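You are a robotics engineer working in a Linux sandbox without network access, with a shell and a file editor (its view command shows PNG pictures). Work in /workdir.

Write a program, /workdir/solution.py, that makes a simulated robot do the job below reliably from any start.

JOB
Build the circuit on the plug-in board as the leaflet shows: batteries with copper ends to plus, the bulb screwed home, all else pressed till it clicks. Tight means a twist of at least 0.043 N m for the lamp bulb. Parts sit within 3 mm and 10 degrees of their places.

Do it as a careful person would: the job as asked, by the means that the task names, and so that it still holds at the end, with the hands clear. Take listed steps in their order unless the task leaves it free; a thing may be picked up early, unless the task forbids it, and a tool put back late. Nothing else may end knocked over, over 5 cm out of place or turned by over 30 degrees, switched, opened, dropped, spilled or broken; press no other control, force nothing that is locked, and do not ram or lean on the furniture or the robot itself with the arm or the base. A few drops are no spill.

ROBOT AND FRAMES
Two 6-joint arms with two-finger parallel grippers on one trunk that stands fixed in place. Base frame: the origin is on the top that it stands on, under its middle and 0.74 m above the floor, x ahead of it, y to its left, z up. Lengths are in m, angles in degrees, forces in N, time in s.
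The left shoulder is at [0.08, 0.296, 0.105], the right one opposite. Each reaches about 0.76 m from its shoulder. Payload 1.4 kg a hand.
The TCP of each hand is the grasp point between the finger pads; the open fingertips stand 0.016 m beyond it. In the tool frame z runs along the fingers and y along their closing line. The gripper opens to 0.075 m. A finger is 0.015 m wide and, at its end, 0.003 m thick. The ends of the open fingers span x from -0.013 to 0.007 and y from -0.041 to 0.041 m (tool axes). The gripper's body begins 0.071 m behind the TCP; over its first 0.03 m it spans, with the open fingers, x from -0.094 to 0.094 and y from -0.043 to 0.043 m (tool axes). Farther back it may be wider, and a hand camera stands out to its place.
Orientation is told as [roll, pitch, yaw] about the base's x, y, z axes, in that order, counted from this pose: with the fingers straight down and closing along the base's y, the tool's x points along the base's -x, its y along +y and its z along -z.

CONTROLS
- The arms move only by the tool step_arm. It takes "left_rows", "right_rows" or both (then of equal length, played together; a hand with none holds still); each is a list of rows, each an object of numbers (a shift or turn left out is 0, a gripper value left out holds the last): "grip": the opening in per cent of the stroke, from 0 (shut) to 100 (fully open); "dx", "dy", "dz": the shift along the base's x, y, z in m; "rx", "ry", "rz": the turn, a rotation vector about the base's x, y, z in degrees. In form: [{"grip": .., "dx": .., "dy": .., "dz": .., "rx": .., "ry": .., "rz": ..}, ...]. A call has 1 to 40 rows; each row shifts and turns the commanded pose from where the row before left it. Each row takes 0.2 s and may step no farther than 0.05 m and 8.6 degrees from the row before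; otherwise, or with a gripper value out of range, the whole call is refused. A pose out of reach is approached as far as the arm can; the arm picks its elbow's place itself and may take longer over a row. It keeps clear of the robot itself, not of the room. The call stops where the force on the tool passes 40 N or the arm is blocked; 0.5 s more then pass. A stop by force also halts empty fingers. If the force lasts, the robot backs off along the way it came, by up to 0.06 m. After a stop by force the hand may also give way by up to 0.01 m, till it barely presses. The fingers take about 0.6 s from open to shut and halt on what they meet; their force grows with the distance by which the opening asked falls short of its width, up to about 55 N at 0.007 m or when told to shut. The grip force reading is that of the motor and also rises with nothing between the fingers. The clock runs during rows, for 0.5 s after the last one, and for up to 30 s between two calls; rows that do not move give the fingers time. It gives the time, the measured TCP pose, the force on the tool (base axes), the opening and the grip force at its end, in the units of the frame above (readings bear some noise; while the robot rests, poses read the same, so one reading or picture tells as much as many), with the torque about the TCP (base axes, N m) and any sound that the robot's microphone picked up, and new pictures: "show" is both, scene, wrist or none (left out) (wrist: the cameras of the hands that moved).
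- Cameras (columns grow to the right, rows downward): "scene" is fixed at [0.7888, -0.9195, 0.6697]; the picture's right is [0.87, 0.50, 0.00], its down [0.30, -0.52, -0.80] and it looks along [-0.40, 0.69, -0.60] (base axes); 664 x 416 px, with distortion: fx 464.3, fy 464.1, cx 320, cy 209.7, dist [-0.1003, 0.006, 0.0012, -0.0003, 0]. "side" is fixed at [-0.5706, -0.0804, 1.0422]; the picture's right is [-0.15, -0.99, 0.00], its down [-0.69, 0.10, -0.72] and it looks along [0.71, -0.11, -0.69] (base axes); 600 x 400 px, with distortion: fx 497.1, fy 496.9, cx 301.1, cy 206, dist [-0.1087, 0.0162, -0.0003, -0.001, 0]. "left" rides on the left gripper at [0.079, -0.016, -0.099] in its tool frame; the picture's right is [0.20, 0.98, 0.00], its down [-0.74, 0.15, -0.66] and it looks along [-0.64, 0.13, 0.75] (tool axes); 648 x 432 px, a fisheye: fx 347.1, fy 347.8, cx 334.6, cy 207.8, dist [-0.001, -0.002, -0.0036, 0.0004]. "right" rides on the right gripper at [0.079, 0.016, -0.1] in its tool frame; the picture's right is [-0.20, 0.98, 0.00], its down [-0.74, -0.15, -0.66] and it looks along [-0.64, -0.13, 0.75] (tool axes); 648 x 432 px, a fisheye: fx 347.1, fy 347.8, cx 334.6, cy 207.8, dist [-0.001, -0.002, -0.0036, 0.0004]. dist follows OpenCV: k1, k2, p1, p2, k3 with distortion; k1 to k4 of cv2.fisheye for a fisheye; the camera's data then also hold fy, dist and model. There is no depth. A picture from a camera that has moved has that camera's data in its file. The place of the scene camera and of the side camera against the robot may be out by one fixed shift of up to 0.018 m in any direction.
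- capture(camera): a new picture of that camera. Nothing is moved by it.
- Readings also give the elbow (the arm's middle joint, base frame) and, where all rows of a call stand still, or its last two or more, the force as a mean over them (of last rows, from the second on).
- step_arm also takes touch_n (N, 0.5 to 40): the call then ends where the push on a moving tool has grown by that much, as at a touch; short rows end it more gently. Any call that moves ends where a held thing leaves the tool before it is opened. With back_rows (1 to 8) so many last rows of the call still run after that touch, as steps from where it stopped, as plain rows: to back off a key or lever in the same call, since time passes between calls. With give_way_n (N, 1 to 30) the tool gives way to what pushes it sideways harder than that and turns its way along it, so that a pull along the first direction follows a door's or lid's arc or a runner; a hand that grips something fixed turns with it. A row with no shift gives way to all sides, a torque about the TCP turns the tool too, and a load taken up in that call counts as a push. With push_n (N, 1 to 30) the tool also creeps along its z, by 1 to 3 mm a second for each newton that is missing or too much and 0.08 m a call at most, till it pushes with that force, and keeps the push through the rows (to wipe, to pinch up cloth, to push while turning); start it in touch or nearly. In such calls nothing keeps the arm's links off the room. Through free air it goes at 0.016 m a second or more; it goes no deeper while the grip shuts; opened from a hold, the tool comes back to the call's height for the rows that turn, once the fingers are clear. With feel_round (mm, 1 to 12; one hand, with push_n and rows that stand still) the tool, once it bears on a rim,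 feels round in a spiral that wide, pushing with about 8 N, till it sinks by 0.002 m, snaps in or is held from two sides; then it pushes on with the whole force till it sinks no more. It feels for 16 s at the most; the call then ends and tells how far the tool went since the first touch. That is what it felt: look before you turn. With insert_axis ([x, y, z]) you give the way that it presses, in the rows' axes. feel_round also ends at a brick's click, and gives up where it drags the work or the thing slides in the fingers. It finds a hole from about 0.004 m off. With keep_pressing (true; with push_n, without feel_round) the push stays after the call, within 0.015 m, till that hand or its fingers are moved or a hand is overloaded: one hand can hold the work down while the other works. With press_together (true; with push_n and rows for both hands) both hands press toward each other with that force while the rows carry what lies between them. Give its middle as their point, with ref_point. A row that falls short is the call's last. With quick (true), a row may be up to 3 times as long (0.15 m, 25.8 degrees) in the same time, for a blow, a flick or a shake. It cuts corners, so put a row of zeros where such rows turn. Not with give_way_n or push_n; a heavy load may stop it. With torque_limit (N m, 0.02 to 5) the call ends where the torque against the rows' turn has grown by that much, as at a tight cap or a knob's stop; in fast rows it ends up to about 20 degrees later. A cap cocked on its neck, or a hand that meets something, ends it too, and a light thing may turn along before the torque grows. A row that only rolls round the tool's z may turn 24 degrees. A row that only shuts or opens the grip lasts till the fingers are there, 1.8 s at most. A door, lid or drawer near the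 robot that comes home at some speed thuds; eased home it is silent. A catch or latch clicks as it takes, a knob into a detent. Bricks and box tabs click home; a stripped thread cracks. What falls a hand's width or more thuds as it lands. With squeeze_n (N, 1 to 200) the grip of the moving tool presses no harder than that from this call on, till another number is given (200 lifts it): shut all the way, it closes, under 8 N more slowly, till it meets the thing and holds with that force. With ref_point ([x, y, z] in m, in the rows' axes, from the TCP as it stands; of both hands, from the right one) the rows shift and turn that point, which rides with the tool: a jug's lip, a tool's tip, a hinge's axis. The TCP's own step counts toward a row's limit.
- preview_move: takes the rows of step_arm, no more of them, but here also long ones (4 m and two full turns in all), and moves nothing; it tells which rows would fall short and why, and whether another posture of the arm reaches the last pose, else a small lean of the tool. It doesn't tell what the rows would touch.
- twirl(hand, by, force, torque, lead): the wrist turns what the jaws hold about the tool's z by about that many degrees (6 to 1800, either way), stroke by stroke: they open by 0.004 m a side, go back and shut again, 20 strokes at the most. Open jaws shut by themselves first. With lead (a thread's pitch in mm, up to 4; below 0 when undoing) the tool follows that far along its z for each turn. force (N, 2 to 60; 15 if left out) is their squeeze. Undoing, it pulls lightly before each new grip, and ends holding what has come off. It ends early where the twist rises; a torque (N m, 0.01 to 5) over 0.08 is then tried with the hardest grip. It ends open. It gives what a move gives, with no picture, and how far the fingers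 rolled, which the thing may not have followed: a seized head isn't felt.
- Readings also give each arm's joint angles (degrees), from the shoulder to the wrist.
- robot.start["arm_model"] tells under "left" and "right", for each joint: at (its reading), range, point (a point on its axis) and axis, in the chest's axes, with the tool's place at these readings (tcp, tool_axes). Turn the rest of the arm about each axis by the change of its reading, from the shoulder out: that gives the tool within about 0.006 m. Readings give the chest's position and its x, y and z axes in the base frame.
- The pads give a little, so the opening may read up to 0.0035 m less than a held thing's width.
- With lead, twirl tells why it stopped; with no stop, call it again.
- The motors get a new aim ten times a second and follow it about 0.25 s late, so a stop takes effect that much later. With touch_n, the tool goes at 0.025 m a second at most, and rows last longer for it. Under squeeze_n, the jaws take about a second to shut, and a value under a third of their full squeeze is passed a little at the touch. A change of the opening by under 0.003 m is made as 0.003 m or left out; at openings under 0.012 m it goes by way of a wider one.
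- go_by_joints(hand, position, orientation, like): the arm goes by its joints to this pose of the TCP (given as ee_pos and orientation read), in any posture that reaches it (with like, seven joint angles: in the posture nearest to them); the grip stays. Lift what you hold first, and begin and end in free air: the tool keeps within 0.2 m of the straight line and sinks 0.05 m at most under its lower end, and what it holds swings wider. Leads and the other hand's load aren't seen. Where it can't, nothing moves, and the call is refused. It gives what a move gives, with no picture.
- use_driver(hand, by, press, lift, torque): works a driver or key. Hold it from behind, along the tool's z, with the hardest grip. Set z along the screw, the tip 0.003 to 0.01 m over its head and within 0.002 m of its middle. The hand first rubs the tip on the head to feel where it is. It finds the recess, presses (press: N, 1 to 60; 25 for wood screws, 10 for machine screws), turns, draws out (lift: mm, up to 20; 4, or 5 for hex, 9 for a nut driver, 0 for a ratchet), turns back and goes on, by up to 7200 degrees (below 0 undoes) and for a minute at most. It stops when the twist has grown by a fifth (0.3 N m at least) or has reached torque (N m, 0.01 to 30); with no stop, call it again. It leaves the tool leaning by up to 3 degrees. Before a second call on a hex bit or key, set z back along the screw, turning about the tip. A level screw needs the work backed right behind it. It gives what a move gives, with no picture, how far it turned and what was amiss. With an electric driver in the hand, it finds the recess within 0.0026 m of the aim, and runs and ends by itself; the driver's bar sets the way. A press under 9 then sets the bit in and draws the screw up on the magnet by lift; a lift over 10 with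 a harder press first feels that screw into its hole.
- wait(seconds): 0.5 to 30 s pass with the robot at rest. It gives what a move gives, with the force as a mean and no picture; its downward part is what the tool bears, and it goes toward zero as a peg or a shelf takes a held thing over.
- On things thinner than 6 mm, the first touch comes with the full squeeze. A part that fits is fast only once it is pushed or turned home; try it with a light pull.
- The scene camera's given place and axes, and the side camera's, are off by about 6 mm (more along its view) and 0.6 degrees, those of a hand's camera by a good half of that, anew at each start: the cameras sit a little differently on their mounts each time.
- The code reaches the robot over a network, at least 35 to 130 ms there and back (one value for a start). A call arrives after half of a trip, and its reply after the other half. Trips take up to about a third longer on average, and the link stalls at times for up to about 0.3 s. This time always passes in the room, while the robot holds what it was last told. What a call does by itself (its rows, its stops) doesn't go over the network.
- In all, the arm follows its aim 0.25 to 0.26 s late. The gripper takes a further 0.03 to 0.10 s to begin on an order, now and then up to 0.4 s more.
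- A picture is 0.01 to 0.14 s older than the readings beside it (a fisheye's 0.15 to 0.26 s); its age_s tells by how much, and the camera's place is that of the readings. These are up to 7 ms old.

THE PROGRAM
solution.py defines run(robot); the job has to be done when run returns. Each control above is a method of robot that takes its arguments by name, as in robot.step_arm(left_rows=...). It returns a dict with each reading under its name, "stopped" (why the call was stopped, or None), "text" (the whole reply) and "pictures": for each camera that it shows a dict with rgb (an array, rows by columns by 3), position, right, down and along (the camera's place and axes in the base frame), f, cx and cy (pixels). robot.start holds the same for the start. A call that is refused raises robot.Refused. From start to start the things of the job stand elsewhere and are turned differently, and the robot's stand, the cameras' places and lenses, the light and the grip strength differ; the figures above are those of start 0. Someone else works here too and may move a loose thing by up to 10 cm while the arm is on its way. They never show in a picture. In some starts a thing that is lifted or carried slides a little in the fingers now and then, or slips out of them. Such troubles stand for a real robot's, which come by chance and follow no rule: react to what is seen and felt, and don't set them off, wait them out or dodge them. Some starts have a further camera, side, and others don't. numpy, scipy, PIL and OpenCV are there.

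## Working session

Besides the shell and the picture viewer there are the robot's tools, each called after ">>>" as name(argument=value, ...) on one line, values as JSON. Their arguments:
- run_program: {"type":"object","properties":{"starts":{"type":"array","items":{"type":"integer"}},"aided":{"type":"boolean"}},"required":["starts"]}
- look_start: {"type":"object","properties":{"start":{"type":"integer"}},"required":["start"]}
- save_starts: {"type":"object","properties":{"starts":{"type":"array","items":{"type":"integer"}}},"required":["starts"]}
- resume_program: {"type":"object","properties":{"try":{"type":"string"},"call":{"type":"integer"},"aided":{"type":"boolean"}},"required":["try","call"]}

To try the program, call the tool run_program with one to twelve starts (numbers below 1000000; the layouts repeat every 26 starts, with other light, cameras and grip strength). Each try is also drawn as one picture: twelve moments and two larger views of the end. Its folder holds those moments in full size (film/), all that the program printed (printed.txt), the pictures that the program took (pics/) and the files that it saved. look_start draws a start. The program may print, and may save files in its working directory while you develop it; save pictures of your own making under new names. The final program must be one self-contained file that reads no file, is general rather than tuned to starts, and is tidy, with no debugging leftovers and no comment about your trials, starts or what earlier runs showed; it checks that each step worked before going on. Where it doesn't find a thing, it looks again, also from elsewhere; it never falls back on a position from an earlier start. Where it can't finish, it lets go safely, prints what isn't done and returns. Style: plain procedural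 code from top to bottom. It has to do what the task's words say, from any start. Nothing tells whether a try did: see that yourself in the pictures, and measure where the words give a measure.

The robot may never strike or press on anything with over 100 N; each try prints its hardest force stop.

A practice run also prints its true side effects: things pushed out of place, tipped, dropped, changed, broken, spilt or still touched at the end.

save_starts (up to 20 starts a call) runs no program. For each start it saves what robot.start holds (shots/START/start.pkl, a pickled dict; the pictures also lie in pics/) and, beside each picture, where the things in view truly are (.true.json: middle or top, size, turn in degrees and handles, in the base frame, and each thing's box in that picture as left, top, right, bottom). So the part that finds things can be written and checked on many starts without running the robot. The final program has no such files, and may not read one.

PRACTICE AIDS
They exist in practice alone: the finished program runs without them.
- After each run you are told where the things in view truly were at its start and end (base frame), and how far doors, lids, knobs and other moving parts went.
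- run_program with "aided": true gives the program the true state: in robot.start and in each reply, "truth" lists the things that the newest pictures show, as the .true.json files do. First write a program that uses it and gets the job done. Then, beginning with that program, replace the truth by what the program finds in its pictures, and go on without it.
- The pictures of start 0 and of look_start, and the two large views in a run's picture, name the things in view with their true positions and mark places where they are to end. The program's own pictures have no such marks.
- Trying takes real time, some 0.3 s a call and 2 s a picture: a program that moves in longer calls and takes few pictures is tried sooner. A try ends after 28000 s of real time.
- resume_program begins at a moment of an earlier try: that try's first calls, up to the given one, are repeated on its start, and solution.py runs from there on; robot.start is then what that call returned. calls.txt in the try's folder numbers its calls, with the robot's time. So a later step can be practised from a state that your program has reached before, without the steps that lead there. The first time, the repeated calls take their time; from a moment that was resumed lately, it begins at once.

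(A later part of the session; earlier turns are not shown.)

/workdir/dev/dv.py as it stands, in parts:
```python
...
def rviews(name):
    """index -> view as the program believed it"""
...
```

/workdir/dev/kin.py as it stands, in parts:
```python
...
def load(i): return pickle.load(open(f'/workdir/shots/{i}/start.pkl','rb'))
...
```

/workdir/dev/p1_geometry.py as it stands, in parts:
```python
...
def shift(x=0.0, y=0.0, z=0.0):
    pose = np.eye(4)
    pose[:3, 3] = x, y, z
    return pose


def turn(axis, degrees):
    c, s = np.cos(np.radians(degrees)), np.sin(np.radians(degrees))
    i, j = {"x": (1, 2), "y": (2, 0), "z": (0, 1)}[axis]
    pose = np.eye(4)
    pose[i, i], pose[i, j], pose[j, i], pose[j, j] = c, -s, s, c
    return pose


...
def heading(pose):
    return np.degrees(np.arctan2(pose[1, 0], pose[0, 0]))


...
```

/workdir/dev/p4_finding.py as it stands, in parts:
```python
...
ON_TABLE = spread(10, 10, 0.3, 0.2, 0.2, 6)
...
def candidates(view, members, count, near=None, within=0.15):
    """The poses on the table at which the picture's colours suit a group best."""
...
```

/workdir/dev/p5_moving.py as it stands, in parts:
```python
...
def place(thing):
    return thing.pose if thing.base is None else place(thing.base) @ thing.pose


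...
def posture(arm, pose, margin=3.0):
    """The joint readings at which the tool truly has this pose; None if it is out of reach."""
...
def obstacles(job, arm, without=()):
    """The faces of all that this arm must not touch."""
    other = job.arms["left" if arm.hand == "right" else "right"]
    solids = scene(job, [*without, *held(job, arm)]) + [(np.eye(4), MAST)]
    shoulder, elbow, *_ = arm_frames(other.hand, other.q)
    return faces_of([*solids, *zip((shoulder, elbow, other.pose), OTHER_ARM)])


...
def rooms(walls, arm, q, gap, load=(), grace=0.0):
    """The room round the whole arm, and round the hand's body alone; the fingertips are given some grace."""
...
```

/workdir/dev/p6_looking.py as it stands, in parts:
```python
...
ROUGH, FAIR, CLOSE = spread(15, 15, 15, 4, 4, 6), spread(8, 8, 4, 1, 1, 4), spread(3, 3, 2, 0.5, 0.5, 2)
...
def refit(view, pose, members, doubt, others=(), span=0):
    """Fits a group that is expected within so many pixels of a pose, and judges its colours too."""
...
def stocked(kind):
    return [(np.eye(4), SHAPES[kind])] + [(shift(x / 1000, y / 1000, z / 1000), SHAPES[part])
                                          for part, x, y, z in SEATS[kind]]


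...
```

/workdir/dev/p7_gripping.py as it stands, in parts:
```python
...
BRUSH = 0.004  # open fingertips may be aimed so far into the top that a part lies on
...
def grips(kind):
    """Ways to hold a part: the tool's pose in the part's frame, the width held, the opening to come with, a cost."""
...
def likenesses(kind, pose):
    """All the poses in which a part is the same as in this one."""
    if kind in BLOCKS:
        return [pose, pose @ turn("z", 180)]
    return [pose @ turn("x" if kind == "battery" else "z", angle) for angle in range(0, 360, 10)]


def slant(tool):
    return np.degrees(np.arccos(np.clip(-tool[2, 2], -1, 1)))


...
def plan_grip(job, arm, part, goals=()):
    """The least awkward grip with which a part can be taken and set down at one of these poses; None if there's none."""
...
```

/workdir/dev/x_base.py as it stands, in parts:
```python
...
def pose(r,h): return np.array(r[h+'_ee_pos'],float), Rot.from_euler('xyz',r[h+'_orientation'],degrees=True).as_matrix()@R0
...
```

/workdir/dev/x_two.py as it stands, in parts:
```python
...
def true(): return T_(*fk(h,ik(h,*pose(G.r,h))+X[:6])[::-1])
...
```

```bash
cd /workdir/dev && cat nn.sh build.sh dv.py | head -120; ls /workdir/runs/038_start448 /workdir/runs/038_start451 /workdir/runs/038_start459; cat /workdir/runs/038_start448/notes.txt | cut -c1-220; cat /workdir/runs/038_start448/calls.txt | cut -c1-160
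```

```text
#!/bin/bash
# nn.sh run [from pattern]
cd /workdir/runs/$1* ; sed -n "/${2:-.}/,\$p" notes.txt | sed "s/the force on the tool changed by as much as was asked; the commanded pose now lies on the row's line, as far along as the tool got/TOUCH/g; s/  */ /g; s/\[ /[/g" | cut -c1-${3:-190}
#!/bin/bash
# build.sh final | dev | <experiment file>
cd /workdir/dev
case $1 in
 final) cat p[0-9]*_*.py > ../solution.py;;
 dev) cat p[0-9]*_*.py tail.py > ../solution.py;;
 *) cat p[0-9]*_*.py $1 tail.py > ../solution.py;;
esac
python -m py_compile ../solution.py && wc -l ../solution.py
# dev helpers on top of the parts
import glob,pickle,time
for f in sorted(glob.glob('/workdir/dev/p[0-9]*_*.py')): exec(compile(open(f).read(),f,'exec'))
from v import grid,lab,up,log as runlog
np.set_printoptions(precision=4,suppress=True,linewidth=170)
U=np.array([1e3,1e3,1e3,57.3,57.3,57.3])
def rpose(r,h):
    T=shift(*r[h+'_ee_pos']); T[:3,:3]=Rotation.from_euler('xyz',r[h+'_orientation'],degrees=True).as_matrix(); return T@FINGERS_DOWN
X0=np.array([2.1405,0.4502,-0.0379,0.1803,3.5667,-4.8143,0.0009,0.0006,-0.0023,0.0003,0.0041,0.0034])
def views(n,X=X0,h='right'):
    out=[]; last=None
    for nm,t,k,r in runlog(n):
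        if nm!='capture' and h+'_ee_pos' in r: last=r
        if h in r.get('pictures',{}):
            p=r['pictures'][h]; T=rpose(last,h); M=inverse(T)@given_pose(p)@from_vector(X[6:]); q=joint_angles(h,T)
            Tt=tool_pose(h,q+X[:6]); g=last[h+'_finger_gap']; v=make_view(p,Tt@M,hand_shapes(Tt,g)); v.tool=Tt;v.tag=t;v.q=q;v.M=M;v.gap=g; out.append(v)
    return out
def draw(v,group,others=(),at=None,r=None,size=450,edges=False):
    b=outline(v,group,others,spacing=2.)
    if at is None: lo,hi=(b.pixels.min(0),b.pixels.max(0)) if len(b.pixels) else (np.zeros(2),v.size); c=(lo+hi)/2; w=(hi-lo).max()/2+12
    else: c=project(v,at); w=r/np.linalg.norm(at-v.pose[:3,3])*v.focal[0]
    s=size/2/w; A=np.array([[s,0,size/2-s*c[0]],[0,s,size/2-s*c[1]]]); im=cv2.warpAffine(np.ascontiguousarray(v.rgb[:,:,::-1]).astype('u1'),A,(size,size),flags=cv2.INTER_CUBIC)
    for u in b.pixels: cv2.circle(im,tuple(np.int32((A@[*u,1])*16)),14,(255,0,255),-1,cv2.LINE_AA,4)
    return lab(im,getattr(v,'tag',''))
I4=np.eye(4)
def cost(v,T,shape,doubt,others=(),reaches=(3,2)):
    r=fit(v,T,[(I4,shape)],doubt,others,reaches); b=outline(v,[(r.pose,shape)],others,spacing=1.5)
    if len(b.points)<5: return 0,0,r.pose
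    o,s=find_edges(v,b,2.5); w=np.clip((s-.15)/.3,0,1); return (w*np.minimum(o*o,2.)+(1-w)*2).sum(),len(o),r.pose
def tune(make,P,vs,T,doubt,others=(),steps=(1,.5,.25),first=(10,6,3,2)):
    P=dict(P); Ts=[fit(v,T,[(I4,make(**P))],doubt,others,first).pose for v in vs]
    def tot(P):
        sh=make(**P); o=[cost(v,t,sh,doubt,others) for v,t in zip(vs,Ts)]; return sum(a[0] for a in o)/sum(a[1] for a in o),[a[2] for a in o]
    best,Ts=tot(P)
    for st in steps:
        for k in P:
            for sg in (1,-1):
                moved=False
                while True:
                    Q=dict(P);Q[k]+=sg*st; c,t=tot(Q)
                    if c<best-1e-4: best,P,moved=c,Q,True; tn=t
                    else: break
                if moved: Ts=tn; break
    print('%.3f'%best,P); print(np.round([to_vector(inverse(T)@t)*U for t in Ts],1)); return P,Ts
def rlog(name):
    L=pickle.load(open(glob.glob(f'/workdir/runs/{name}*/log.pkl')[0] if '/' not in name else name,'rb')); return L
def rviews(name):
    """index -> view as the program believed it"""
    L=rlog(name); out={}; G={}; last=pickle.load(open(glob.glob(f'/workdir/runs/{name}*/start.pkl')[0],'rb'))
    for i,(n,st,kw,r,sn) in enumerate(L):
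        if 'right_ee_pos' in r: last=r
        if sn is None: continue
        for c,p in (r.get('pictures') or {}).items():
            p=dict(p,rgb=cv2.imdecode(p['rgb'],1))
            if c in SIDE:
                q=joint_angles(c,read_tool(last,c)); T=true_tool(c,q,sn['errors'][c]); g=last[c+'_finger_gap']
                v=make_view(p,T@sn['mount'][c]@from_vector(sn['errors'][c][8:14]),hand_shapes(T,g),G.get(c)); v.tool=T; v.q=q; v.gap=g; G.setdefault(c,v.gains)
            else: v=make_view(p,sn['cameras'][c])
            v.tag='%d %s'%(i+1,st.replace('look<','').replace('w<','')[:40]); v.before=sn['things']; v.after=L[i+1][4]['things']; v.cam=c; out[i+1]=v
    return out
def show(v,things=None,scale=1.):
    im=up(np.ascontiguousarray(v.rgb[:,:,::-1]).astype('u1'),scale); things=v.after if things is None else things
    if things:
        b=outline(v,[(T,SHAPES[k]) for k,T,_ in things],spacing=3/scale)
        for u in b.pixels: cv2.circle(im,tuple(np.int32(((u+.5)*scale-.5)*16)),10,(255,0,255),-1,cv2.LINE_AA,4)
    return lab(im,v.tag)
def crop(v,at,r=0.05,size=430,things=None,over=True):
    things=v.after if things is None else things
    return draw(v,[(T,SHAPES[k]) for k,T,_ in things] if over else [(shift(z=-5),SHAPES['link'])],at=at,r=r,size=size)
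def where(v,kind,base='tool'): return [T for k,T,b in v.after if k==kind and b==base][0]
def tune2(make,P,cases,steps=(.8,.4,.2),reach=2.5):
    """cases: (view, pose, kind, others); make(**P)->dict kind->shape"""
    P=dict(P)
    def tot(P):
        S=make(**P); a=n=0
        for v,T,k,oth in cases:
            b=outline(v,[(T,S[k])],oth,spacing=1.5)
            if len(b.points)<5: continue
            o,s=find_edges(v,b,reach); w=np.clip((s-.15)/.3,0,1); a+=(w*np.minimum(o*o,2.)+(1-w)*2).sum(); n+=len(o)
        return a/n
    best=tot(P); print('start %.3f'%best)
    for st in steps:
      for rep in range(2):
        for k in P:
            for sg in (1,-1):
                moved=False
                while True:
                    Q=dict(P);Q[k]=round(Q[k]+sg*st,2)
                    try: c=tot(Q)
                    except Exception: break
                    if c<best-3e-4: best,P,moved=c,Q,True
                    else: break
                if moved: break
    print('%.3f'%best,P); return P
def residuals(v,T,shape,oth):
    b=outline(v,[(T,shape)],oth,spacing=1.5); o,s=find_edges(v,b,4); mm=o*np.linalg.norm(b.points-v.pose[:3,3],axis=1)/v.focal[0]*1e3
    p=carry(inverse(T),b.points)*1e3; eye=carry(inverse(T),v.pose[:3,3]); p[:,0]*=np.sign(eye[0]); p[:,1]*=np.sign(eye[1])
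    n3=sight_lines(v,b.pixels+b.normals)-sight_lines(v,b.pixels); n3=n3@T[:3,:3]*(np.sign(eye[0]),np.sign(eye[1]),1); n3/=np.linalg.norm(n3,axis=1)[:,None]
    out={}
    for c,pp,n,m,ss in zip(b.colours,p,n3,mm,s):
        body=abs(pp[0])>23 or (abs(pp[1])>9.5 and pp[2]<20.01 and NAMES[c]==shape[0].colour)
        d=('near' if n[0]>0 else 'far') if abs(n[1])<.6 else ('camside' if n[1]>0 else 'offside')
        key=('B' if body else NAMES[c][:3])+'-'+d+(('-lo' if pp[2]<2 else '-hi' if pp[2]>18 else '-v') if body else '')
        out.setdefault(key,[]).append((m,ss))
    return ' '.join('%s %.1f(%d,%.1f)'%(k,np.median([a for a,b in x]),len(x),np.median([b for a,b in x])) for k,x in sorted(out.items()) if len(x)>7)
def cp(path): return SimpleNamespace(robot=None,**pickle.load(open(sorted(glob.glob('/workdir/runs/'+path))[-1],'rb')))
/workdir/runs/038_start448:
cal.pkl
calls.txt
film
film.png
log.pkl
notes.txt
pics
printed.txt
solution.py
start.pkl

/workdir/runs/038_start451:
cal.pkl
calls.txt
cp_step0.pkl
cp_step1.pkl
film
film.png
log.pkl
notes.txt
pics
printed.txt
solution.py
start.pkl

/workdir/runs/038_start459:
cal.pkl
calls.txt
cp_step0.pkl
cp_step1.pkl
cp_step2.pkl
cp_step3.pkl
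cp_step4.pkl
cp_step5.pkl
cp_step6.pkl
cp_step7.pkl
film
film.png
log.pkl
notes.txt
pics
printed.txt
solution.py
start.pkl
4 t6 detect board fixed None
4 t6 detect board fixed None
6 t10 detect board wrist None
8 t12 detect board wrist None
11 t18 detect board wrist [ 427.7  -178.12   -1.89] -51.56 share 0.62 369 col 0.64
13 t20 detect board wrist None
1 3.0 s step_arm
2 6.0 s step_arm
3 6.0 s capture
4 6.1 s capture
5 9.5 s step_arm
6 9.5 s capture
7 11.9 s step_arm
8 11.9 s capture
9 15.5 s step_arm
10 18.1 s step_arm
11 18.1 s capture
12 20.2 s step_arm
13 20.2 s capture
14 23.6 s step_arm
15 24.6 s step_arm
16 25.6 s step_arm
```

```bash
cd /workdir/dev && cat wraps.py | head -120; cat t61.py t66.py t68.py
```

```text
def _f(r): return ('None',) if r is None else (r.pose[:3,3]*1e3, heading(r.pose), 'share', r.share, r.count, 'col', r.colour)
def _pre(name, show):
    g = globals(); f = g[name]
    def w(*a, **k):
        ctx = show(*a, **k)
        try: r = f(*a, **k)
        except Trouble as e: note(name, 'Trouble:', e); raise
        s = ctx(r)
        if s is not None: note(name, *s)
        return r
    g[name] = w
def _ob(job, seat, pose):
    d = difference(job.board.pose @ seat, pose); R = job.board.pose[:3, :3].T
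    return np.r_[R @ d[:3], R @ d[3:]] * _U
_wrap('detect', lambda r, view, members, *a, **k: ([n for n in SHAPES if SHAPES[n] is members[0][1]][0], 'wrist' if view.fisheye else 'fixed', *_f(r)))
_wrap('learn', lambda r, job, arm, view, thing, found: (thing.kind, *_f(found), arm.errors[:6]))
_pre('follow', lambda job, view, thing: (lambda r, b=thing.pose: (thing.kind, 'None') if r is None else (thing.kind, to_vector(inverse(b) @ r.pose) * _U, r.share, r.count, r.colour, 'z', r.pose[2, 3] * 1e3)))
_pre('refit_part', lambda job, view, part, frame, doubt, span=0: (lambda r, b=place(part): None if span or doubt is ASTRAY or doubt is SLIPPED or doubt is BALL_SLIPPED else (part.kind, 'F' if doubt is FIRM or doubt is BALL_FIRM else 'S' if doubt is SLIPPED else '', np.r_[frame[:3,:3].T @ difference(b, r.pose)[:3], frame[:3,:3].T @ difference(b, r.pose)[3:]] * _U, r.share, r.count, r.colour)))
_wrap('plan_grip', lambda r, job, arm, part, *a: None if r is None or __import__('sys')._getframe(3).f_code.co_name not in ('best_plan', 'handle') else (part.kind, 'slant', slant(place(part) @ r.tool), 'berth', r.berth * 1e3, 'cost', r.cost, 'w', r.width * 1e3, 'way', r.way * 1e3))
_pre('take', lambda job, arm, part, grip: (lambda r: (part.kind, 'gap', arm.gap * 1e3, 'miss', to_vector(inverse(grip.tool) @ inverse(part.pose)) * _U)))
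_pre('insert', lambda job, arm, part, goal: (lambda r: (part.kind, 'slant', slant(arm.pose), _ob(job, goal, place(part)), 'F', np.array(job.reading[arm.hand + '_force']))))
_pre('press_home', lambda job, arm, part, seat: (lambda r, b=arm.pose: (part.kind, r, _ob(job, seat, place(part))[:3], 'turn', difference(b, arm.pose)[3:] * 57.3, 'F', np.array(job.reading[arm.hand + '_force']))))
_pre('screw_home', lambda job, arm, part, seat: (lambda r: (r,)))
def _mv(job, arm, *p, **k):
    import sys
    who = sys._getframe(2).f_code.co_name
    def after(r):
        if who in ('press_home',) or who == 'insert' and k.get('touching'):
            return (who, 'z', arm.pose[2, 3] * 1e3, 'sl', slant(arm.pose), 'n', len(p), 'F', np.array(job.reading[arm.hand + '_force']), 'T', np.array(job.reading[arm.hand + '_ft_torque']))
    return after
_pre('move', _mv)
def _inst(job, arm, kind, seat):
    job.step = getattr(job, 'step', -1) + 1; checkpoint(job, 'step%d' % job.step); job.step += 0
    return lambda r: (kind, 'DONE' if r else 'FAILED')
_pre('install', _inst)
_pre('advance', lambda *a: lambda r: (bool(r),))
_wrap('has_come_loose', lambda r, job, view, part, seat: (part.kind, r))
_pre('twist', lambda job, arm, bulb, leg: (lambda r, h=(inverse(job.board.pose) @ place(bulb))[2, 3] - .043: ('h', h * 1e3, leg, r, 'Tz', job.reading[arm.hand + '_ft_torque'][2])))
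_wrap('patches', lambda r, job, arm, view, kind, near: (kind, 'wrist' if view.fisheye else 'fixed', len(r), *[np.round(p * 1e3) for p in r[:4]]))
_wrap('identify', lambda r, job, arm, part, spot, seat: (part.kind, r, place(part)[:3, 3] * 1e3, 'tilt', np.degrees(np.arccos(np.clip(place(part)[2, 2], -1, 1))), getattr(part.base, 'kind', None)))
_wrap('set_down', lambda r, job, arm, part, *a: (part.kind, place(part)[:3, 3] * 1e3))
_pre('drag', lambda job, arm, holder, goal: (lambda r, b=holder.pose: (holder.kind, 'wanted', difference(b, goal) * _U, 'off', difference(goal, holder.pose) * _U)))
_wrap('absent', lambda r, job, view, part, found: (part.kind, r, see_through(view, [(place(part), SHAPES[part.kind])], scene(job, [part]))) if r else None)
from dv import *
import sys
job=SimpleNamespace(robot=None,**pickle.load(open(glob.glob('/workdir/runs/034_start434/cp_step1.pkl')[0],'rb')))
arm=job.arms['right']; part=[t for t in job.things if t.kind=='battery' and not t.home][0]
print(place(part)[:3,3],arm.errors[:8])
put(part, max(likenesses(part.kind, place(part)), key=lambda pose: round(pose[2, 2], 3)), part.base)
walls=obstacles(job,arm,[part]); out=[]
for g in grips('battery'):
    tool=place(part)@g.tool; q=posture(arm,tool,-3)
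    if q is None: continue
    out.append((q[2],slant(tool),posture(arm,tool) is not None,posture(arm,shift(z=.012)@tool,0.) is not None,*(1e3*np.array(rooms(walls,arm,q,g.opening,grace=BRUSH))),g.width*1e3,*q))
np.set_printoptions(precision=1); out=np.array(out); print(len(out)); print(out[np.argsort(-out[:,4])][:14]); print(out[np.argsort(-out[:,0])][:8])
b=plan_grip(job,arm,part); print(b and (slant(place(part)@b.tool),b.cost,b.opening,b.berth))
from dv import *
# keep the few views needed: in-hand bulb views and the search views of 432
def some(n,idx):
    d=glob.glob('/workdir/runs/%s*'%n)[0]; L=rlog(n); last=pickle.load(open(d+'/start.pkl','rb')); G={}; out={}
    for i,(nm,st,kw,r,sn) in enumerate(L):
        if 'right_ee_pos' in r: last=r
        for c,p in (r.get('pictures') or {}).items():
            want=idx(i+1,st,sn) if callable(idx) else i+1 in idx
            if c not in SIDE or c in G and not want: continue
            p=dict(p,rgb=cv2.imdecode(p['rgb'],1)); q=joint_angles(c,read_tool(last,c)); T=true_tool(c,q,sn['errors'][c]); g=last[c+'_finger_gap']
            v=make_view(p,T@sn['mount'][c]@from_vector(sn['errors'][c][8:14]),hand_shapes(T,g),G.get(c)); G.setdefault(c,v.gains)
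            v.tool=T; v.gap=g; v.q=q; v.cam=c; v.tag='%s %d'%(n[-3:],i+1); v.before=sn['things']; v.after=L[i+1][4]['things']
            if want: out[i+1]=v
    return out
if __name__=='__main__':
    H=[]
    for d in sorted(glob.glob('/workdir/runs/03[34]_*')):
        H+=list(some(d.split('/')[-1],lambda i,st,sn:'sight' in st and any(k=='bulb' and b=='tool' for k,_,b in sn['things'])).values())
    pickle.dump(H,open('/tmp/bulbhand.pkl','wb')); print(len(H))
    S=some('034_start432',[330,332,334,339,345,347]); pickle.dump(S,open('/tmp/search.pkl','wb'))
    cv2.imwrite('/workdir/v/a.jpg',np.hstack([crop(v,np.array([.26,.245,.03]),r=.06,size=250,over=False) for v in S.values()]))
from dv import *
def job_of(v):
    job=SimpleNamespace(things=[],arms={},lost=[])
    for k,T,b in v.before: new_thing(job,k,T)
    arm=SimpleNamespace(hand=v.cam,base=None,pose=v.tool,gap=v.gap); job.board=[t for t in job.things if t.kind=='board'][0]
    for t,(k,T,b) in zip(job.things,v.before):
        if b=='tool': put(t,T,arm)
    return job,arm
if __name__=='__main__':
  S=pickle.load(open('/tmp/search.pkl','rb'))
  for i,v in S.items():
    job,arm=job_of(v); print(i,np.round(np.array(patches(job,arm,v,'bulb',np.array([.31,.24,.02])))*1e3).tolist())
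```

```bash
cd /workdir/dev && ls /workdir/runs/038_start448/pics; cat > t72.py <<'E'
from dv import *
V=rviews('038_start448')
ims=[cv2.resize(np.ascontiguousarray(v.rgb[:,:,::-1]).astype('u1'),(560,360)) for v in V.values()]
cv2.imwrite('/workdir/v/a.jpg',np.vstack([np.hstack(ims[:3]),np.hstack(ims[3:6])]))
for i,v in V.items(): print(i,v.cam,v.gains)
E
python t72.py
```

```text
000_left.json
000_left.png
000_right.json
000_right.png
000_scene.json
000_scene.png
000_side.json
000_side.png
004_scene.json
004_scene.png
005_side.json
005_side.png
007_right.json
007_right.png
010_right.json
010_right.png
014_left.json
014_left.png
016_left.json
016_left.png
3 scene [1.0545 1.0045 1.    ]
4 side [1.0498 1.0131 1.    ]
6 right [1.     1.0042 1.0479]
8 right [1.     1.0042 1.0479]
11 left [1.0244 1.     1.0418]
13 left [1.0244 1.     1.0418]
```

View /workdir/v/a.jpg

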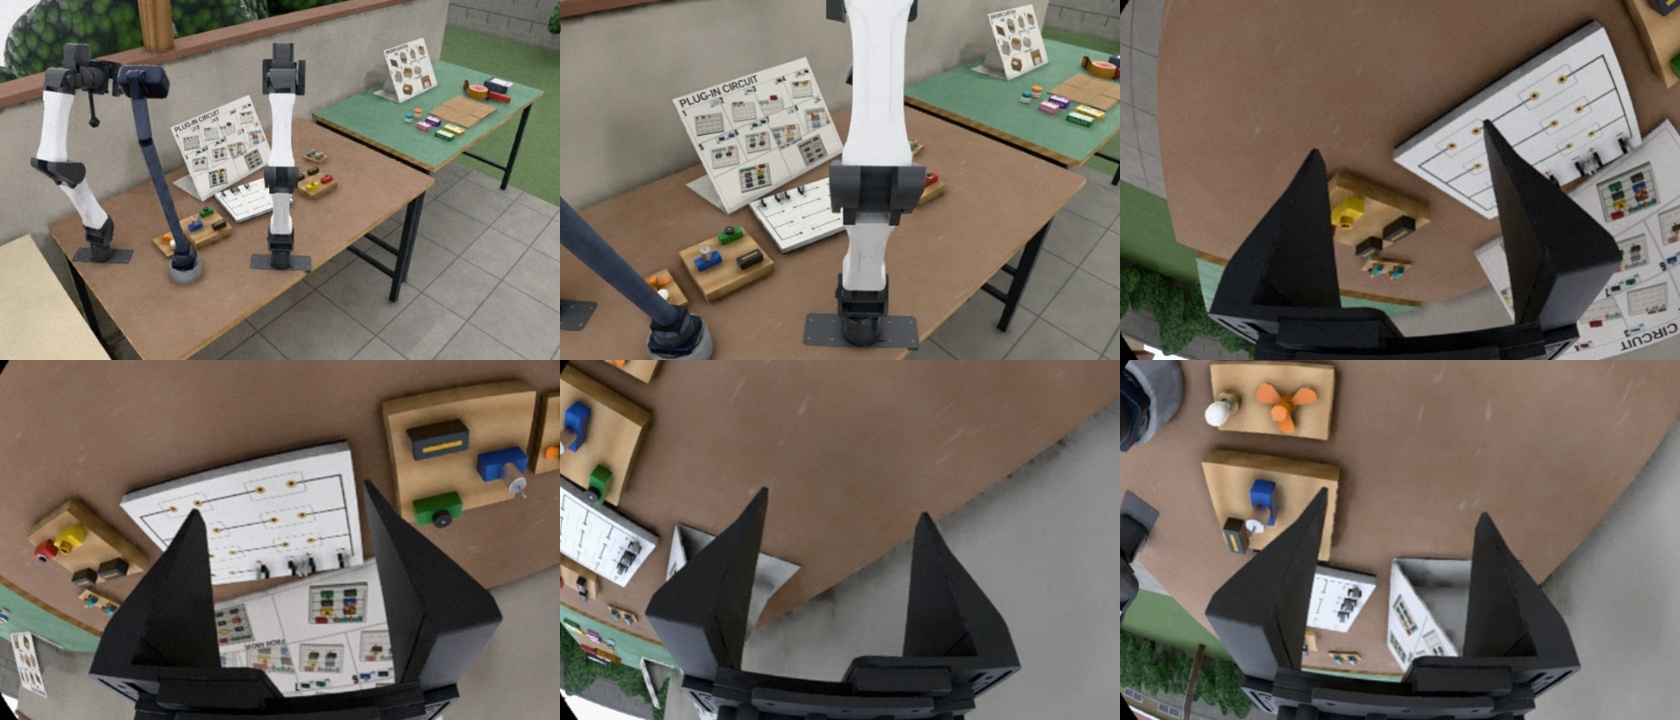

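```bash
cd /workdir/dev && cat > t73.py <<'E'
from dv import *
V=rviews('038_start448')
m=stocked('board')
for i,v in V.items():
    P=candidates(v,m,6)
    print(i,v.cam)
    for p in P:
        for yaw in (0,180):
            f=refit(v,p@turn('z',yaw),m,ROUGH if v.fisheye else ON_TABLE)
            print('  ',np.round(p[:2,3]*1e3),round(heading(p)),yaw,'->',np.round(f.pose[:3,3]*1e3),round(heading(f.pose)),'%.2f %d %.2f'%(f.share,f.count,f.colour))
E
python t73.py; tail -30 /workdir/runs/038_start448/printed.txt; grep -h board -A0 /workdir/shots/6/pics/*scene*.true.json | head -3; python - <<'E'
import json,glob
for f in glob.glob('/workdir/shots/6/pics/*scene*.true.json')[:1]:
    for t in json.load(open(f)):
        print(t)
E
```

```text
3 scene
   [ 410. -160.] -50 0 -> [ 400. -174.   -0.] -54 0.41 227 0.70
   [ 410. -160.] -50 180 -> [ 400. -176.   -0.] 125 0.30 231 0.59
   [ 390. -155.] -150 0 -> [ 404. -144.    0.] -145 0.25 228 0.56
   [ 390. -155.] -150 180 -> [ 404. -144.    0.] 35 0.26 228 0.55
   [ 395. -175.] 120 0 -> [ 400. -177.    0.] 125 0.30 231 0.58
   [ 395. -175.] 120 180 -> [ 400. -175.    0.] -54 0.41 227 0.70
   [ 415. -150.] 150 0 -> [ 411. -150.   -0.] 151 0.10 219 0.49
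   [ 415. -150.] 150 180 -> [ 403. -152.   -0.] -34 0.13 223 0.49
   [ 380. -145.] 120 0 -> [ 378. -144.   -0.] 125 0.22 233 0.51
   [ 380. -145.] 120 180 -> [ 377. -142.   -0.] -55 0.32 234 0.56
   [ 385. -180.] -60 0 -> [ 400. -175.    0.] -54 0.42 227 0.70
   [ 385. -180.] -60 180 -> [ 400. -177.    0.] 125 0.31 231 0.58
4 side
   [ 710. -345.] 180 0 -> [ 710. -349.   -0.] 175 0.11 247 0.65
   [ 710. -345.] 180 180 -> [ 710. -349.   -0.] -5 0.10 255 0.66
   [ 755. -350.] 0 0 -> [ 746. -352.   -0.] 1 0.22 240 0.70
   [ 755. -350.] 0 180 -> [ 746. -352.   -0.] -179 0.22 238 0.69
   [ 730. -350.] 0 0 -> [ 745. -352.    0.] 1 0.22 241 0.71
   [ 730. -350.] 0 180 -> [ 745. -352.    0.] -179 0.22 237 0.72
   [ 745. -345.] 180 0 -> [ 746. -352.    0.] -179 0.23 237 0.71
   [ 745. -345.] 180 180 -> [ 746. -352.    0.] 1 0.22 241 0.71
   [ 725. -350.] 140 0 -> [ 721. -350.   -0.] 140 0.05 268 0.55
   [ 725. -350.] 140 180 -> [ 721. -350.   -0.] -39 0.07 266 0.56
   [ 730. -325.] 90 0 -> [ 721. -327.   -0.] 91 0.18 258 0.67
   [ 730. -325.] 90 180 -> [ 721. -327.   -0.] -89 0.19 249 0.70
6 right
   [ 395. -200.] -60 0 -> [ 409. -194.  -21.] -52 0.30 821 0.54
   [ 395. -200.] -60 180 -> [ 390. -190.   -6.] 126 0.33 978 0.49
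   [ 370. -180.] 100 0 -> [ 369. -180.    4.] 109 0.08 1236 0.44
   [ 370. -180.] 100 180 -> [ 357. -198.   10.] -71 0.06 1238 0.42
   [ 350. -205.] -90 0 -> [ 345. -204.    4.] -92 0.05 1238 0.34
   [ 350. -205.] -90 180 -> [ 346. -203.    2.] 93 0.04 1408 0.33
   [ 385. -155.] 120 0 -> [ 366. -179.   10.] 122 0.28 1220 0.52
   [ 385. -155.] 120 180 -> [ 378. -182.    1.] -57 0.72 1089 0.69
   [ 385. -215.] -100 0 -> [ 388. -208.   -1.] -96 0.05 1042 0.40
   [ 385. -215.] -100 180 -> [ 384. -214.    5.] 80 0.03 1211 0.38
   [ 390. -175.] -60 0 -> [ 378. -182.    1.] -57 0.72 1089 0.69
   [ 390. -175.] -60 180 -> [ 378. -182.    1.] 123 0.50 1156 0.58
8 right
   [ 375. -165.] -140 0 -> [ 380. -167.    3.] -138 0.06 934 0.44
   [ 375. -165.] -140 180 -> [ 382. -149.   -8.] 39 0.08 1033 0.42
   [ 335. -190.] -150 0 -> [ 331. -193.   -2.] -147 0.12 1170 0.27
   [ 335. -190.] -150 180 -> [ 330. -194.    1.] 33 0.11 1329 0.31
   [ 390. -160.] 40 0 -> [ 376. -166.   10.] 34 0.23 1106 0.51
   [ 390. -160.] 40 180 -> [ 379. -163.    6.] -146 0.25 1044 0.55
   [ 360. -180.] 80 0 -> [ 366. -180.   -7.] 79 0.04 1197 0.40
   [ 360. -180.] 80 180 -> [ 371. -179.  -11.] -103 0.04 1015 0.41
   [ 365. -205.] 120 0 -> [ 379. -192.   -3.] 123 0.50 1064 0.60
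   [ 365. -205.] 120 180 -> [ 379. -192.   -3.] -57 0.70 1092 0.72
   [ 380. -215.] -120 0 -> [ 379. -211.   -6.] -120 0.05 1018 0.40
   [ 380. -215.] -120 180 -> [ 380. -211.   -9.] 60 0.04 1091 0.37
11 left
   [ 425. -175.] -50 0 -> [ 428. -178.   -2.] -52 0.62 369 0.64
   [ 425. -175.] -50 180 -> [ 428. -178.   -2.] 128 0.49 299 0.56
   [ 435. -140.] 130 0 -> [ 448. -139.    4.] 128 0.20 406 0.50
   [ 435. -140.] 130 180 -> [ 441. -140.    6.] -52 0.28 398 0.53
   [ 415. -175.] 50 0 -> [ 384. -168.   13.] 37 0.48 300 0.57
   [ 415. -175.] 50 180 -> [ 405. -172.    5.] -136 0.31 307 0.55
   [ 410. -130.] 120 0 -> [ 396. -141.    7.] 128 0.25 314 0.34
   [ 410. -130.] 120 180 -> [ 396. -140.    6.] -53 0.26 416 0.39
   [ 410. -165.] 130 0 -> [ 420. -170.    3.] 128 0.50 289 0.60
   [ 410. -165.] 130 180 -> [ 427. -177.   -1.] -52 0.63 372 0.66
   [ 455. -210.] -50 0 -> [ 431. -181.   -4.] -52 0.62 369 0.65
   [ 455. -210.] -50 180 -> [ 447. -198.  -15.] 128 0.45 313 0.59
13 left
   [490. -70.] -10 0 -> [487. -68.   4.] -10 0.16 453 0.46
   [490. -70.] -10 180 -> [487. -66.   8.] 172 0.17 368 0.46
   [340. -70.] -170 0 -> [338. -84.  14.] -165 0.09 349 0.38
   [340. -70.] -170 180 -> [336. -82.  13.] 12 0.08 369 0.38
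   [460. -45.] 130 0 -> [447. -59.  -6.] 135 0.10 437 0.36
   [460. -45.] 130 180 -> [453. -54.  -8.] -43 0.11 473 0.39
   [545. -25.] 140 0 -> [579. -34. -32.] 156 0.18 397 0.48
   [545. -25.] 140 180 -> [539. -16.   5.] -38 0.08 385 0.56
   [470. -15.] -40 0 -> [471.  -3.   7.] -33 0.12 608 0.52
   [470. -15.] -40 180 -> [458. -13.   4.] 144 0.15 612 0.39
   [490. -70.] 170 0 -> [487. -66.   8.] 172 0.17 368 0.46
   [490. -70.] 170 180 -> [487. -68.   4.] -10 0.16 453 0.46
Giving up: the board can't be found.
Not done: battery at (-12, 69) mm, battery at (-74, 69) mm, switch at (68, 69) mm, lamp at (48, 23) mm, link at (-48, 23) mm, link at (48, -23) mm, motor at (-48, -23) mm, buzzer at (48, -69) mm, link at (-48, -69) mm, bulb at (48, 23) mm, propeller at (-48, -23) mm.
calls 17 pics 6 real 31 cpu 3
{"time_s": 0.0, "things": [{"name": "circuit board", "centre": [0.39, -0.183, 0.02], "size": [0.24, 0.19, 0.04], "yaw": -56.0, "tilt": 0, "foot_top_z": [0.0, 0.04], "box": [288, 201, 363, 252]}, {"name": "battery", "centre": [0.714, -0.451, 0.023], "size": [0.048, 0.014, 0.014], "yaw": -33.0, "tilt": 9, "foot_top_z": [0.015, 0.031], "box": [397, 290, 413, 305]}, {"name": "battery", "centre": [0.738, -0.414, 0.023], "size": [0.048, 0.014, 0.014], "yaw": -33.0, "tilt": 9, "foot_top_z": [0.015, 0.031], "box": [409, 283, 425, 298]}, {"name": "switch block", "centre": [0.502, -0.472, 0.035], "size": [0.05, 0.022, 0.041], "yaw": -48.0, "tilt": 0, "foot_top_z": [0.014, 0.055], "box": [324, 275, 338, 292]}, {"name": "link block", "centre": [0.197, -0.079, 0.03], "size": [0.05, 0.022, 0.032], "yaw": -51.0, "tilt": 0, "foot_top_z": [0.014, 0.046], "box": [276, 184, 286, 196]}, {"name": "lamp block", "centre": [0.449, -0.412, 0.036], "size": [0.05, 0.022, 0.043], "yaw": -48.0, "tilt":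 0, "foot_top_z": [0.014, 0.057], "box": [313, 257, 326, 274]}, {"name": "motor block", "centre": [0.187, 0.003, 0.048], "size": [0.05, 0.022, 0.068], "yaw": -51.0, "tilt": 0, "foot_top_z": [0.014, 0.082], "box": [282, 167, 290, 184]}, {"name": "link block", "centre": [0.508, -0.359, 0.03], "size": [0.05, 0.022, 0.032], "yaw": -48.0, "tilt": 0, "foot_top_z": [0.014, 0.046], "box": [337, 250, 351, 267]}, {"name": "link block", "centre": [0.562, -0.418, 0.03], "size": [0.05, 0.022, 0.032], "yaw": -48.0, "tilt": 0, "foot_top_z": [0.014, 0.046], "box": [349, 267, 364, 284]}, {"name": "buzzer block", "centre": [0.266, -0.022, 0.035], "size": [0.05, 0.022, 0.041], "yaw": -51.0, "tilt": 0, "foot_top_z": [0.014, 0.055], "box": [299, 182, 310, 191]}, {"name": "lamp bulb", "centre": [0.093, 0.061, 0.03], "size": [0.02, 0.019, 0.035], "yaw": -48.0, "tilt": 0, "foot_top_z": [0.012, 0.047], "box": [267, 163, 272, 170]}, {"name": "toy propeller", "centre": [0.137, 0.094, 0.023], "size": [0.047, 0.052, 0.022], "yaw": -48.0, "tilt": 0, "foot_top_z": [0.012, 0.034], "box": [275, 163, 288, 171]}, {"name": "large block holder", "centre": [0.505, -0.415, 0.013], "size": [0.144, 0.144, 0.026], "yaw": -48.0, "tilt": 0, "foot_top_z": [0.0, 0.026], "box": [306, 252, 371, 301]}, {"name": "leaflet", "centre": [0.602, -0.043, 0.133], "size": [0.42, 0.193, 0.265], "yaw": -40.0, "tilt": 0, "foot_top_z": [0.0, 0.265], "box": [339, 117, 462, 258]}, {"name": "small block holder", "centre": [0.209, -0.024, 0.013], "size": [0.144, 0.144, 0.026], "yaw": -51.0, "tilt": 0, "foot_top_z": [0.0, 0.026], "box": [266, 171, 316, 205]}, {"name": "bulb holder", "centre": [0.12, 0.085, 0.011], "size": [0.07, 0.11, 0.021], "yaw": -48.0, "tilt": 0, "foot_top_z": [0.0, 0.021], "box": [262, 162, 295, 179]}]}
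time_s
things
```

```bash
cd /workdir/dev && grep -v -E "^[0-9]+ t[0-9]+ (move|follow|refit_part)" /workdir/runs/038_start459/notes.txt | sed 's/  */ /g' | cut -c1-170 | tail -60; cat /workdir/runs/038_start459/printed.txt | tail
```

```text
180 t250 press_home battery False [ 0.09 -1.73 -2.96] turn [-0.23 -0.01 0.1 ] F [-4. -2.5 -0.3]
183 t253 advance False
190 t259 take battery gap 13.3 miss [ 0.57 0. 0.81 0. -0.18 0. ]
195 t264 press_home battery False [ 0.15 -1.44 -2.8 ] turn [-0.01 0.44 -0.28] F [-4.1 -1.8 -0.6]
198 t267 advance False
205 t274 take battery gap 13.1 miss [ 0.47 0. 0.72 0. -0.17 0. ]
210 t280 press_home battery False [ 0.81 -1.6 -3.9 ] turn [-0.1 0.27 -0.09] F [-3.6 -0.8 -0.6]
213 t282 advance False
220 t289 take battery gap 13.3 miss [0.9 0. 0.93 0. 0.22 0. ]
225 t295 press_home battery False [-0.64 -1. -6.69] turn [-0.45 0.43 0.02] F [4.5 1.7 0.9]
228 t298 advance True
228 t298 install battery DONE
228 t298 checkpoint step2
230 t301 learn large holder [ 508.3 -424.86 -0.47] -38.47 share 0.8 506 col 0.78 [ 0. -0.42 1.01 -2.67 1.39 1.83]
237 t308 take switch gap 21.1 miss [-1.27 0. -0.14 0. -0.26 0. ]
252 t325 insert switch slant 15.01 [-0.04 -0.16 4.76 0.1 0.34 -0.12] F [-0.5 0.6 1. ]
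256 t329 advance False
263 t335 take switch gap 21.1 miss [ 1. 0. -0.38 0. 0.06 0. ]
265 t337 ! play<move<w<press_home {'heard': 'snap'}
266 t339 press_home switch True [ 0. -0.63 0.44] turn [-0.04 -0.09 -0.1 ] F [-5.6 -0.9 0.7]
269 t342 advance True
269 t342 install switch DONE
269 t342 checkpoint step3
276 t350 take lamp gap 21.1 miss [0.93 0. 0.94 0. 0.32 0. ]
291 t366 insert lamp slant 4.87 [ 0.32 -0.56 2.75 0.13 0.03 -0.11] F [1.1 0.5 0.5]
293 t367 ! play<move<w<press_home {'heard': 'snap'}
294 t370 press_home lamp True [ 0.16 -0.49 0.51] turn [0.13 0.27 0.21] F [-2.8 1.7 0.8]
297 t373 advance True
297 t373 install lamp DONE
297 t373 checkpoint step4
299 t376 learn small holder [235.68 5.49 0.63] -40.98 share 0.81 462 col 0.9 [ 0. -0.38 1.02 -2.69 1.39 1.85]
306 t385 take link gap 21.2 miss [-1.49 0. -0.23 0. -0.02 0. ]
342 t425 insert link slant 0.13 [ 0.26 -0.31 5.76 -0.22 -0.2 -0.02] F [-0.6 0. 0.2]
343 t425 ! play<move<w<press_home {'heard': 'snap'}
344 t427 press_home link True [-0.24 -0.71 0.24] turn [-0.18 0.31 0.11] F [-4. -1.2 -4.2]
347 t430 advance True
347 t430 install link DONE
347 t430 checkpoint step5
354 t438 take link gap 21.2 miss [0.65 0. 0.99 0. 0.33 0. ]
369 t453 insert link slant 5.29 [ 0.29 -0.68 5.53 0.11 -0.49 -0.07] F [ 0.1 -0.2 0. ]
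370 t453 ! play<move<w<press_home {'heard': 'snap'}
371 t455 press_home link True [ 0.24 -0.62 0.17] turn [-0.05 -0.09 0.1 ] F [5. 0.9 1.8]
374 t458 advance True
374 t458 install link DONE
374 t458 checkpoint step6
381 t468 take motor gap 49.0 miss [ 0.98 -0. 1.33 -0. 0.21 -0. ]
389 t478 insert motor slant 19.96 [ 0.52 0.57 2.12 0.17 -0.16 0.04] F [-1.3 0.3 -0.6]
393 t482 advance False
400 t493 take motor gap 21.2 miss [ 0.81 0. -1.33 0. 0.23 0. ]
402 t494 ! play<move<w<press_home {'heard': 'snap'}
403 t496 press_home motor True [-0.49 -0.02 -2.05] turn [-0. -0. 0.2] F [ 0.2 0. -1.2]
406 t499 advance True
406 t499 install motor DONE
406 t499 checkpoint step7
406 t499 advance Trouble: the buzzer can't be gripped
406 t499 advance Trouble: the buzzer can't be gripped
406 t499 advance Trouble: the buzzer can't be gripped
406 t499 advance Trouble: the buzzer can't be gripped
406 t499 advance Trouble: the buzzer can't be gripped
406 t499 install Trouble: the buzzer can't be gripped
the battery has slid in the fingers; trying again
the buzzer can't be gripped; trying again
the buzzer can't be gripped; trying again
the buzzer can't be gripped; trying again
the buzzer can't be gripped; trying again
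Giving up: the buzzer can't be gripped.
Not done: buzzer at (48, -69) mm, link at (-48, -69) mm, bulb at (48, 23) mm, propeller at (-48, -23) mm.
calls 409 pics 115 real 820 cpu 130
```

```bash
cd /workdir/dev && cat > t74.py <<'E'
from dv import *
import sys
job=SimpleNamespace(robot=None,**pickle.load(open('/workdir/runs/038_start459/cp_step7.pkl','rb')))
arm=job.arms['right']; part=[t for t in job.things if t.kind=='buzzer' and not t.home][0]
print(place(part)[:3,3],arm.errors[:8])
for t in job.things: print(t.kind,np.round(place(t)[:3,3]*1e3),round(heading(place(t))))
seat=shift(.048,-.069,.022); goals=likenesses('buzzer',job.board.pose@seat)
b=plan_grip(job,arm,part); print(b and (slant(place(part)@b.tool),b.cost,b.opening,b.berth))
b=plan_grip(job,arm,part,goals); print(b and (slant(place(part)@b.tool),b.cost,b.opening,b.berth))
walls=obstacles(job,arm,[part]); out=[]
for g in grips('buzzer'):
  for nm,T in [(0,place(part))]+[(1,G) for G in goals]:
    tool=T@g.tool; q=posture(arm,tool,-3)
    if q is None or slant(tool)>16: continue
    out.append((nm,slant(tool),posture(arm,tool) is not None,posture(arm,shift(z=.012)@tool,0.) is not None,*(1e3*np.array(rooms(walls,arm,q,g.opening,grace=BRUSH))),g.width*1e3,*q))
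np.set_printoptions(precision=1); out=np.array(out); print(out[np.lexsort((out[:,1],out[:,0]))])
E
python t74.py
```

```text
[0.2936 0.0164 0.0257] [ 0.     -0.3792  1.0167 -2.6874  1.3901  1.8515 -0.0018 -0.0106]
board [ 379. -212.   -0.] -29
leaflet [424.   4.   0.] -27
leaflet [531. -50.   0.] -27
large holder [ 508. -427.   -1.] -38
lamp [ 432. -215.   22.] -28
switch [ 472. -184.   22.] -28
link [ 410. -255.   22.] -29
link [ 564. -420.   25.] -38
small holder [237.   5.   0.] -41
motor [ 326. -209.   20.] -29
link [ 349. -168.   22.] 151
buzzer [294.  16.  26.] -41
battery holder [ 741. -401.    1.] -23
battery [ 402. -145.   31.] -29
bulb holder [160. 138.  -1.] -66
bulb [127. 123.  11.] -66
propeller [176. 145.  11.] -66
battery [ 348. -116.   33.] -29
None
None
[[  0.    0.5   1.    1.  -14.  -11.9  22.   46.8  28.9  86.   67.3  87.7  85.9]
 [  0.    0.5   1.    1.  -27.1 -27.1  22.   59.5  30.2  83.7  68.1  87.6 -81.4]
 [  0.    0.5   1.    1.  -27.8 -27.8  50.   52.8  39.5  69.1  73.6  87.6   1.9]
 [  0.    4.6   1.    1.  -14.6 -11.6  22.   49.   28.7  85.6  68.   92.6  88.2]
 [  0.    4.6   1.    1.  -23.  -23.   22.   61.6  31.4  82.9  68.8  92.4 -79.2]
 [  0.    4.8   1.    1.  -19.2 -19.2  50.   52.9  34.   77.3  65.8  88.    2.1]
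 [  0.    5.2   1.    1.  -34.3 -34.3  50.   52.7  45.4  60.   81.7  87.3   1.7]
 [  0.    5.4   1.    1.  -13.2 -12.7  22.   44.7  29.5  86.3  66.9  82.7  83.8]
 [  0.    5.4   1.    1.  -25.1 -25.1  22.   57.3  29.4  84.4  67.6  82.6 -83.5]
 [  0.    9.6   1.    1.  -13.1 -11.8  22.   51.3  28.8  85.   68.8  97.6  90.4]
 [  0.    9.6   1.    1.  -18.6 -18.6  22.   63.6  32.9  81.9  69.8  97.2 -77.1]
 [  0.    9.8   1.    1.  -13.9 -10.5  50.   53.1  29.   84.9  58.3  88.3   2.3]
 [  0.   10.2   0.    0.  -43.  -43.   50.   52.6  52.2  49.4  90.5  87.    1.5]
 [  0.   10.4   1.    1.  -13.9 -13.9  22.   42.6  30.3  86.4  66.7  77.8  81.6]
 [  0.   10.4   1.    1.  -21.8 -21.8  22.   55.1  28.8  84.9  67.4  77.7 -85.6]
 [  0.   14.6   1.    1.  -13.  -12.4  22.   53.5  29.2  84.2  70.  102.6  92.8]
 [  0.   14.6   1.    1.  -18.1 -18.1  22.   65.5  34.6  80.8  70.9 101.9 -74.9]
 [  0.   14.8   1.    1.  -14.   -2.1  50.   53.2  24.2  92.1  50.8  88.7   2.5]
 [  0.   15.4   1.    1.  -15.7 -15.7  22.   40.6  31.4  86.4  66.8  72.9  79.4]
 [  0.   15.4   1.    1.  -19.  -19.   22.   52.9  28.5  85.3  67.4  72.7 -87.9]
 [  1.    0.1   1.    1.    9.2  55.4  22.   -2.6  23.8  94.9  63.7  88.5  24.5]
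 [  1.    0.1   1.    1.    9.2  55.4  22.   -2.6  23.8  94.9  63.7  88.5  24.5]
 [  1.    0.1   1.    1.    9.   33.1  50.    7.   20.6  99.3  62.5  88.4 -55.9]
 [  1.    0.1   1.    1.    8.8  67.6  50.   -6.3  11.7 110.9  59.8  88.5 110.8]
 [  1.    0.1   1.    1.    8.8  67.6  50.   -6.3  11.7 110.9  59.8  88.5 110.8]
 [  1.    0.1   1.    1.    9.   33.1  50.    7.   20.6  99.3  62.5  88.4 -55.9]
 [  1.    4.9   1.    1.    8.7  47.9  22.   -1.5  19.6 100.1  58.3  90.8  25.5]
 [  1.    4.9   1.    1.    8.7  47.9  22.   -1.5  19.6 100.1  58.3  90.8  25.5]
 [  1.    5.    1.    1.    8.5  59.8  50.   -3.8  13.3 108.2  63.1  93.  113.4]
 [  1.    5.    1.    1.    8.9  29.   50.    8.9  23.6  96.2  65.7  92.3 -53.9]
 [  1.    5.    1.    1.    8.5  59.8  50.   -3.8  13.3 108.2  63.1  93.  113.4]
 [  1.    5.    1.    1.    8.9  29.   50.    8.9  23.6  96.2  65.7  92.3 -53.9]
 [  1.    5.    1.    1.    8.6  36.4  50.    4.9  17.9 102.3  59.5  84.2 -57.9]
 [  1.    5.    1.    1.    8.6  68.1  50.   -8.9  10.5 113.5  56.8  83.8 108.2]
 [  1.    5.    1.    1.    8.6  36.4  50.    4.9  17.9 102.3  59.5  84.2 -57.9]
 [  1.    5.    1.    1.    8.6  68.1  50.   -8.9  10.5 113.5  56.8  83.8 108.2]
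 [  1.    5.1   1.    1.    9.1  52.5  22.   -3.6  28.2  89.6  69.2  86.3  23.4]
 [  1.    5.1   1.    1.    9.1  52.5  22.   -3.6  28.2  89.6  69.2  86.3  23.4]
 [  1.    9.9   1.    1.    8.3  39.8  22.   -0.3  15.5 105.2  53.   93.2  26.4]
 [  1.    9.9   1.    1.    8.3  39.8  22.   -0.3  15.5 105.2  53.   93.2  26.4]
 [  1.   10.    0.    1.    8.2  51.7  50.   -1.3  15.3 105.2  66.6  97.3 116.2]
 [  1.   10.    1.    1.    8.7  24.2  50.   10.7  26.8  93.   69.   96.  -51.8]
 [  1.   10.    0.    1.    8.2  51.7  50.   -1.3  15.3 105.2  66.6  97.3 116.2]
 [  1.   10.    1.    1.    8.7  24.2  50.   10.7  26.8  93.   69.   96.  -51.8]
 [  1.   10.    1.    1.    8.2  39.   50.    2.7  15.4 105.2  56.6  79.9 -59.8]
 [  1.   10.    1.    1.    8.4  68.3  50.  -11.5   9.6 115.9  53.9  79.  105.8]
 [  1.   10.    1.    1.    8.2  39.   50.    2.7  15.4 105.2  56.6  79.9 -59.8]
 [  1.   10.    1.    1.    8.4  68.3  50.  -11.5   9.6 115.9  53.9  79.  105.8]
 [  1.   10.1   1.    1.    9.   47.7  22.   -4.5  32.7  84.2  74.7  84.4  22.2]
 [  1.   10.1   1.    1.    9.   47.7  22.   -4.5  32.7  84.2  74.7  84.4  22.2]
 [  1.   14.9   1.    1.    8.   30.8  22.    1.   11.6 110.2  47.6  95.8  27.2]
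 [  1.   14.9   1.    1.    8.   30.8  22.    1.   11.6 110.2  47.6  95.8  27.2]
 [  1.   15.    0.    0.    7.9  52.7  50.    1.1  17.7 102.2  70.2 101.4 119. ]
 [  1.   15.    1.    1.    8.7  27.   50.   12.3  30.1  89.7  72.5  99.5 -49.7]
 [  1.   15.    0.    0.    7.9  52.7  50.    1.1  17.7 102.2  70.2 101.4 119. ]
 [  1.   15.    1.    1.    8.7  27.   50.   12.3  30.1  89.7  72.5  99.5 -49.7]
 [  1.   15.    1.    1.    7.9  40.8  50.    0.4  13.1 108.   53.8  75.4 -61.6]
 [  1.   15.    1.    1.    8.2  69.2  50.  -14.1   9.2 118.2  51.2  74.1 103.5]
 [  1.   15.    1.    1.    7.9  40.8  50.    0.4  13.1 108.   53.8  75.4 -61.6]
 [  1.   15.    1.    1.    8.2  69.2  50.  -14.1   9.2 118.2  51.2  74.1 103.5]
 [  1.   15.1   1.    1.    9.   47.3  22.   -5.3  37.3  78.6  80.3  82.6  21. ]
 [  1.   15.1   1.    1.    9.   47.3  22.   -5.3  37.3  78.6  80.3  82.6  21. ]]
```

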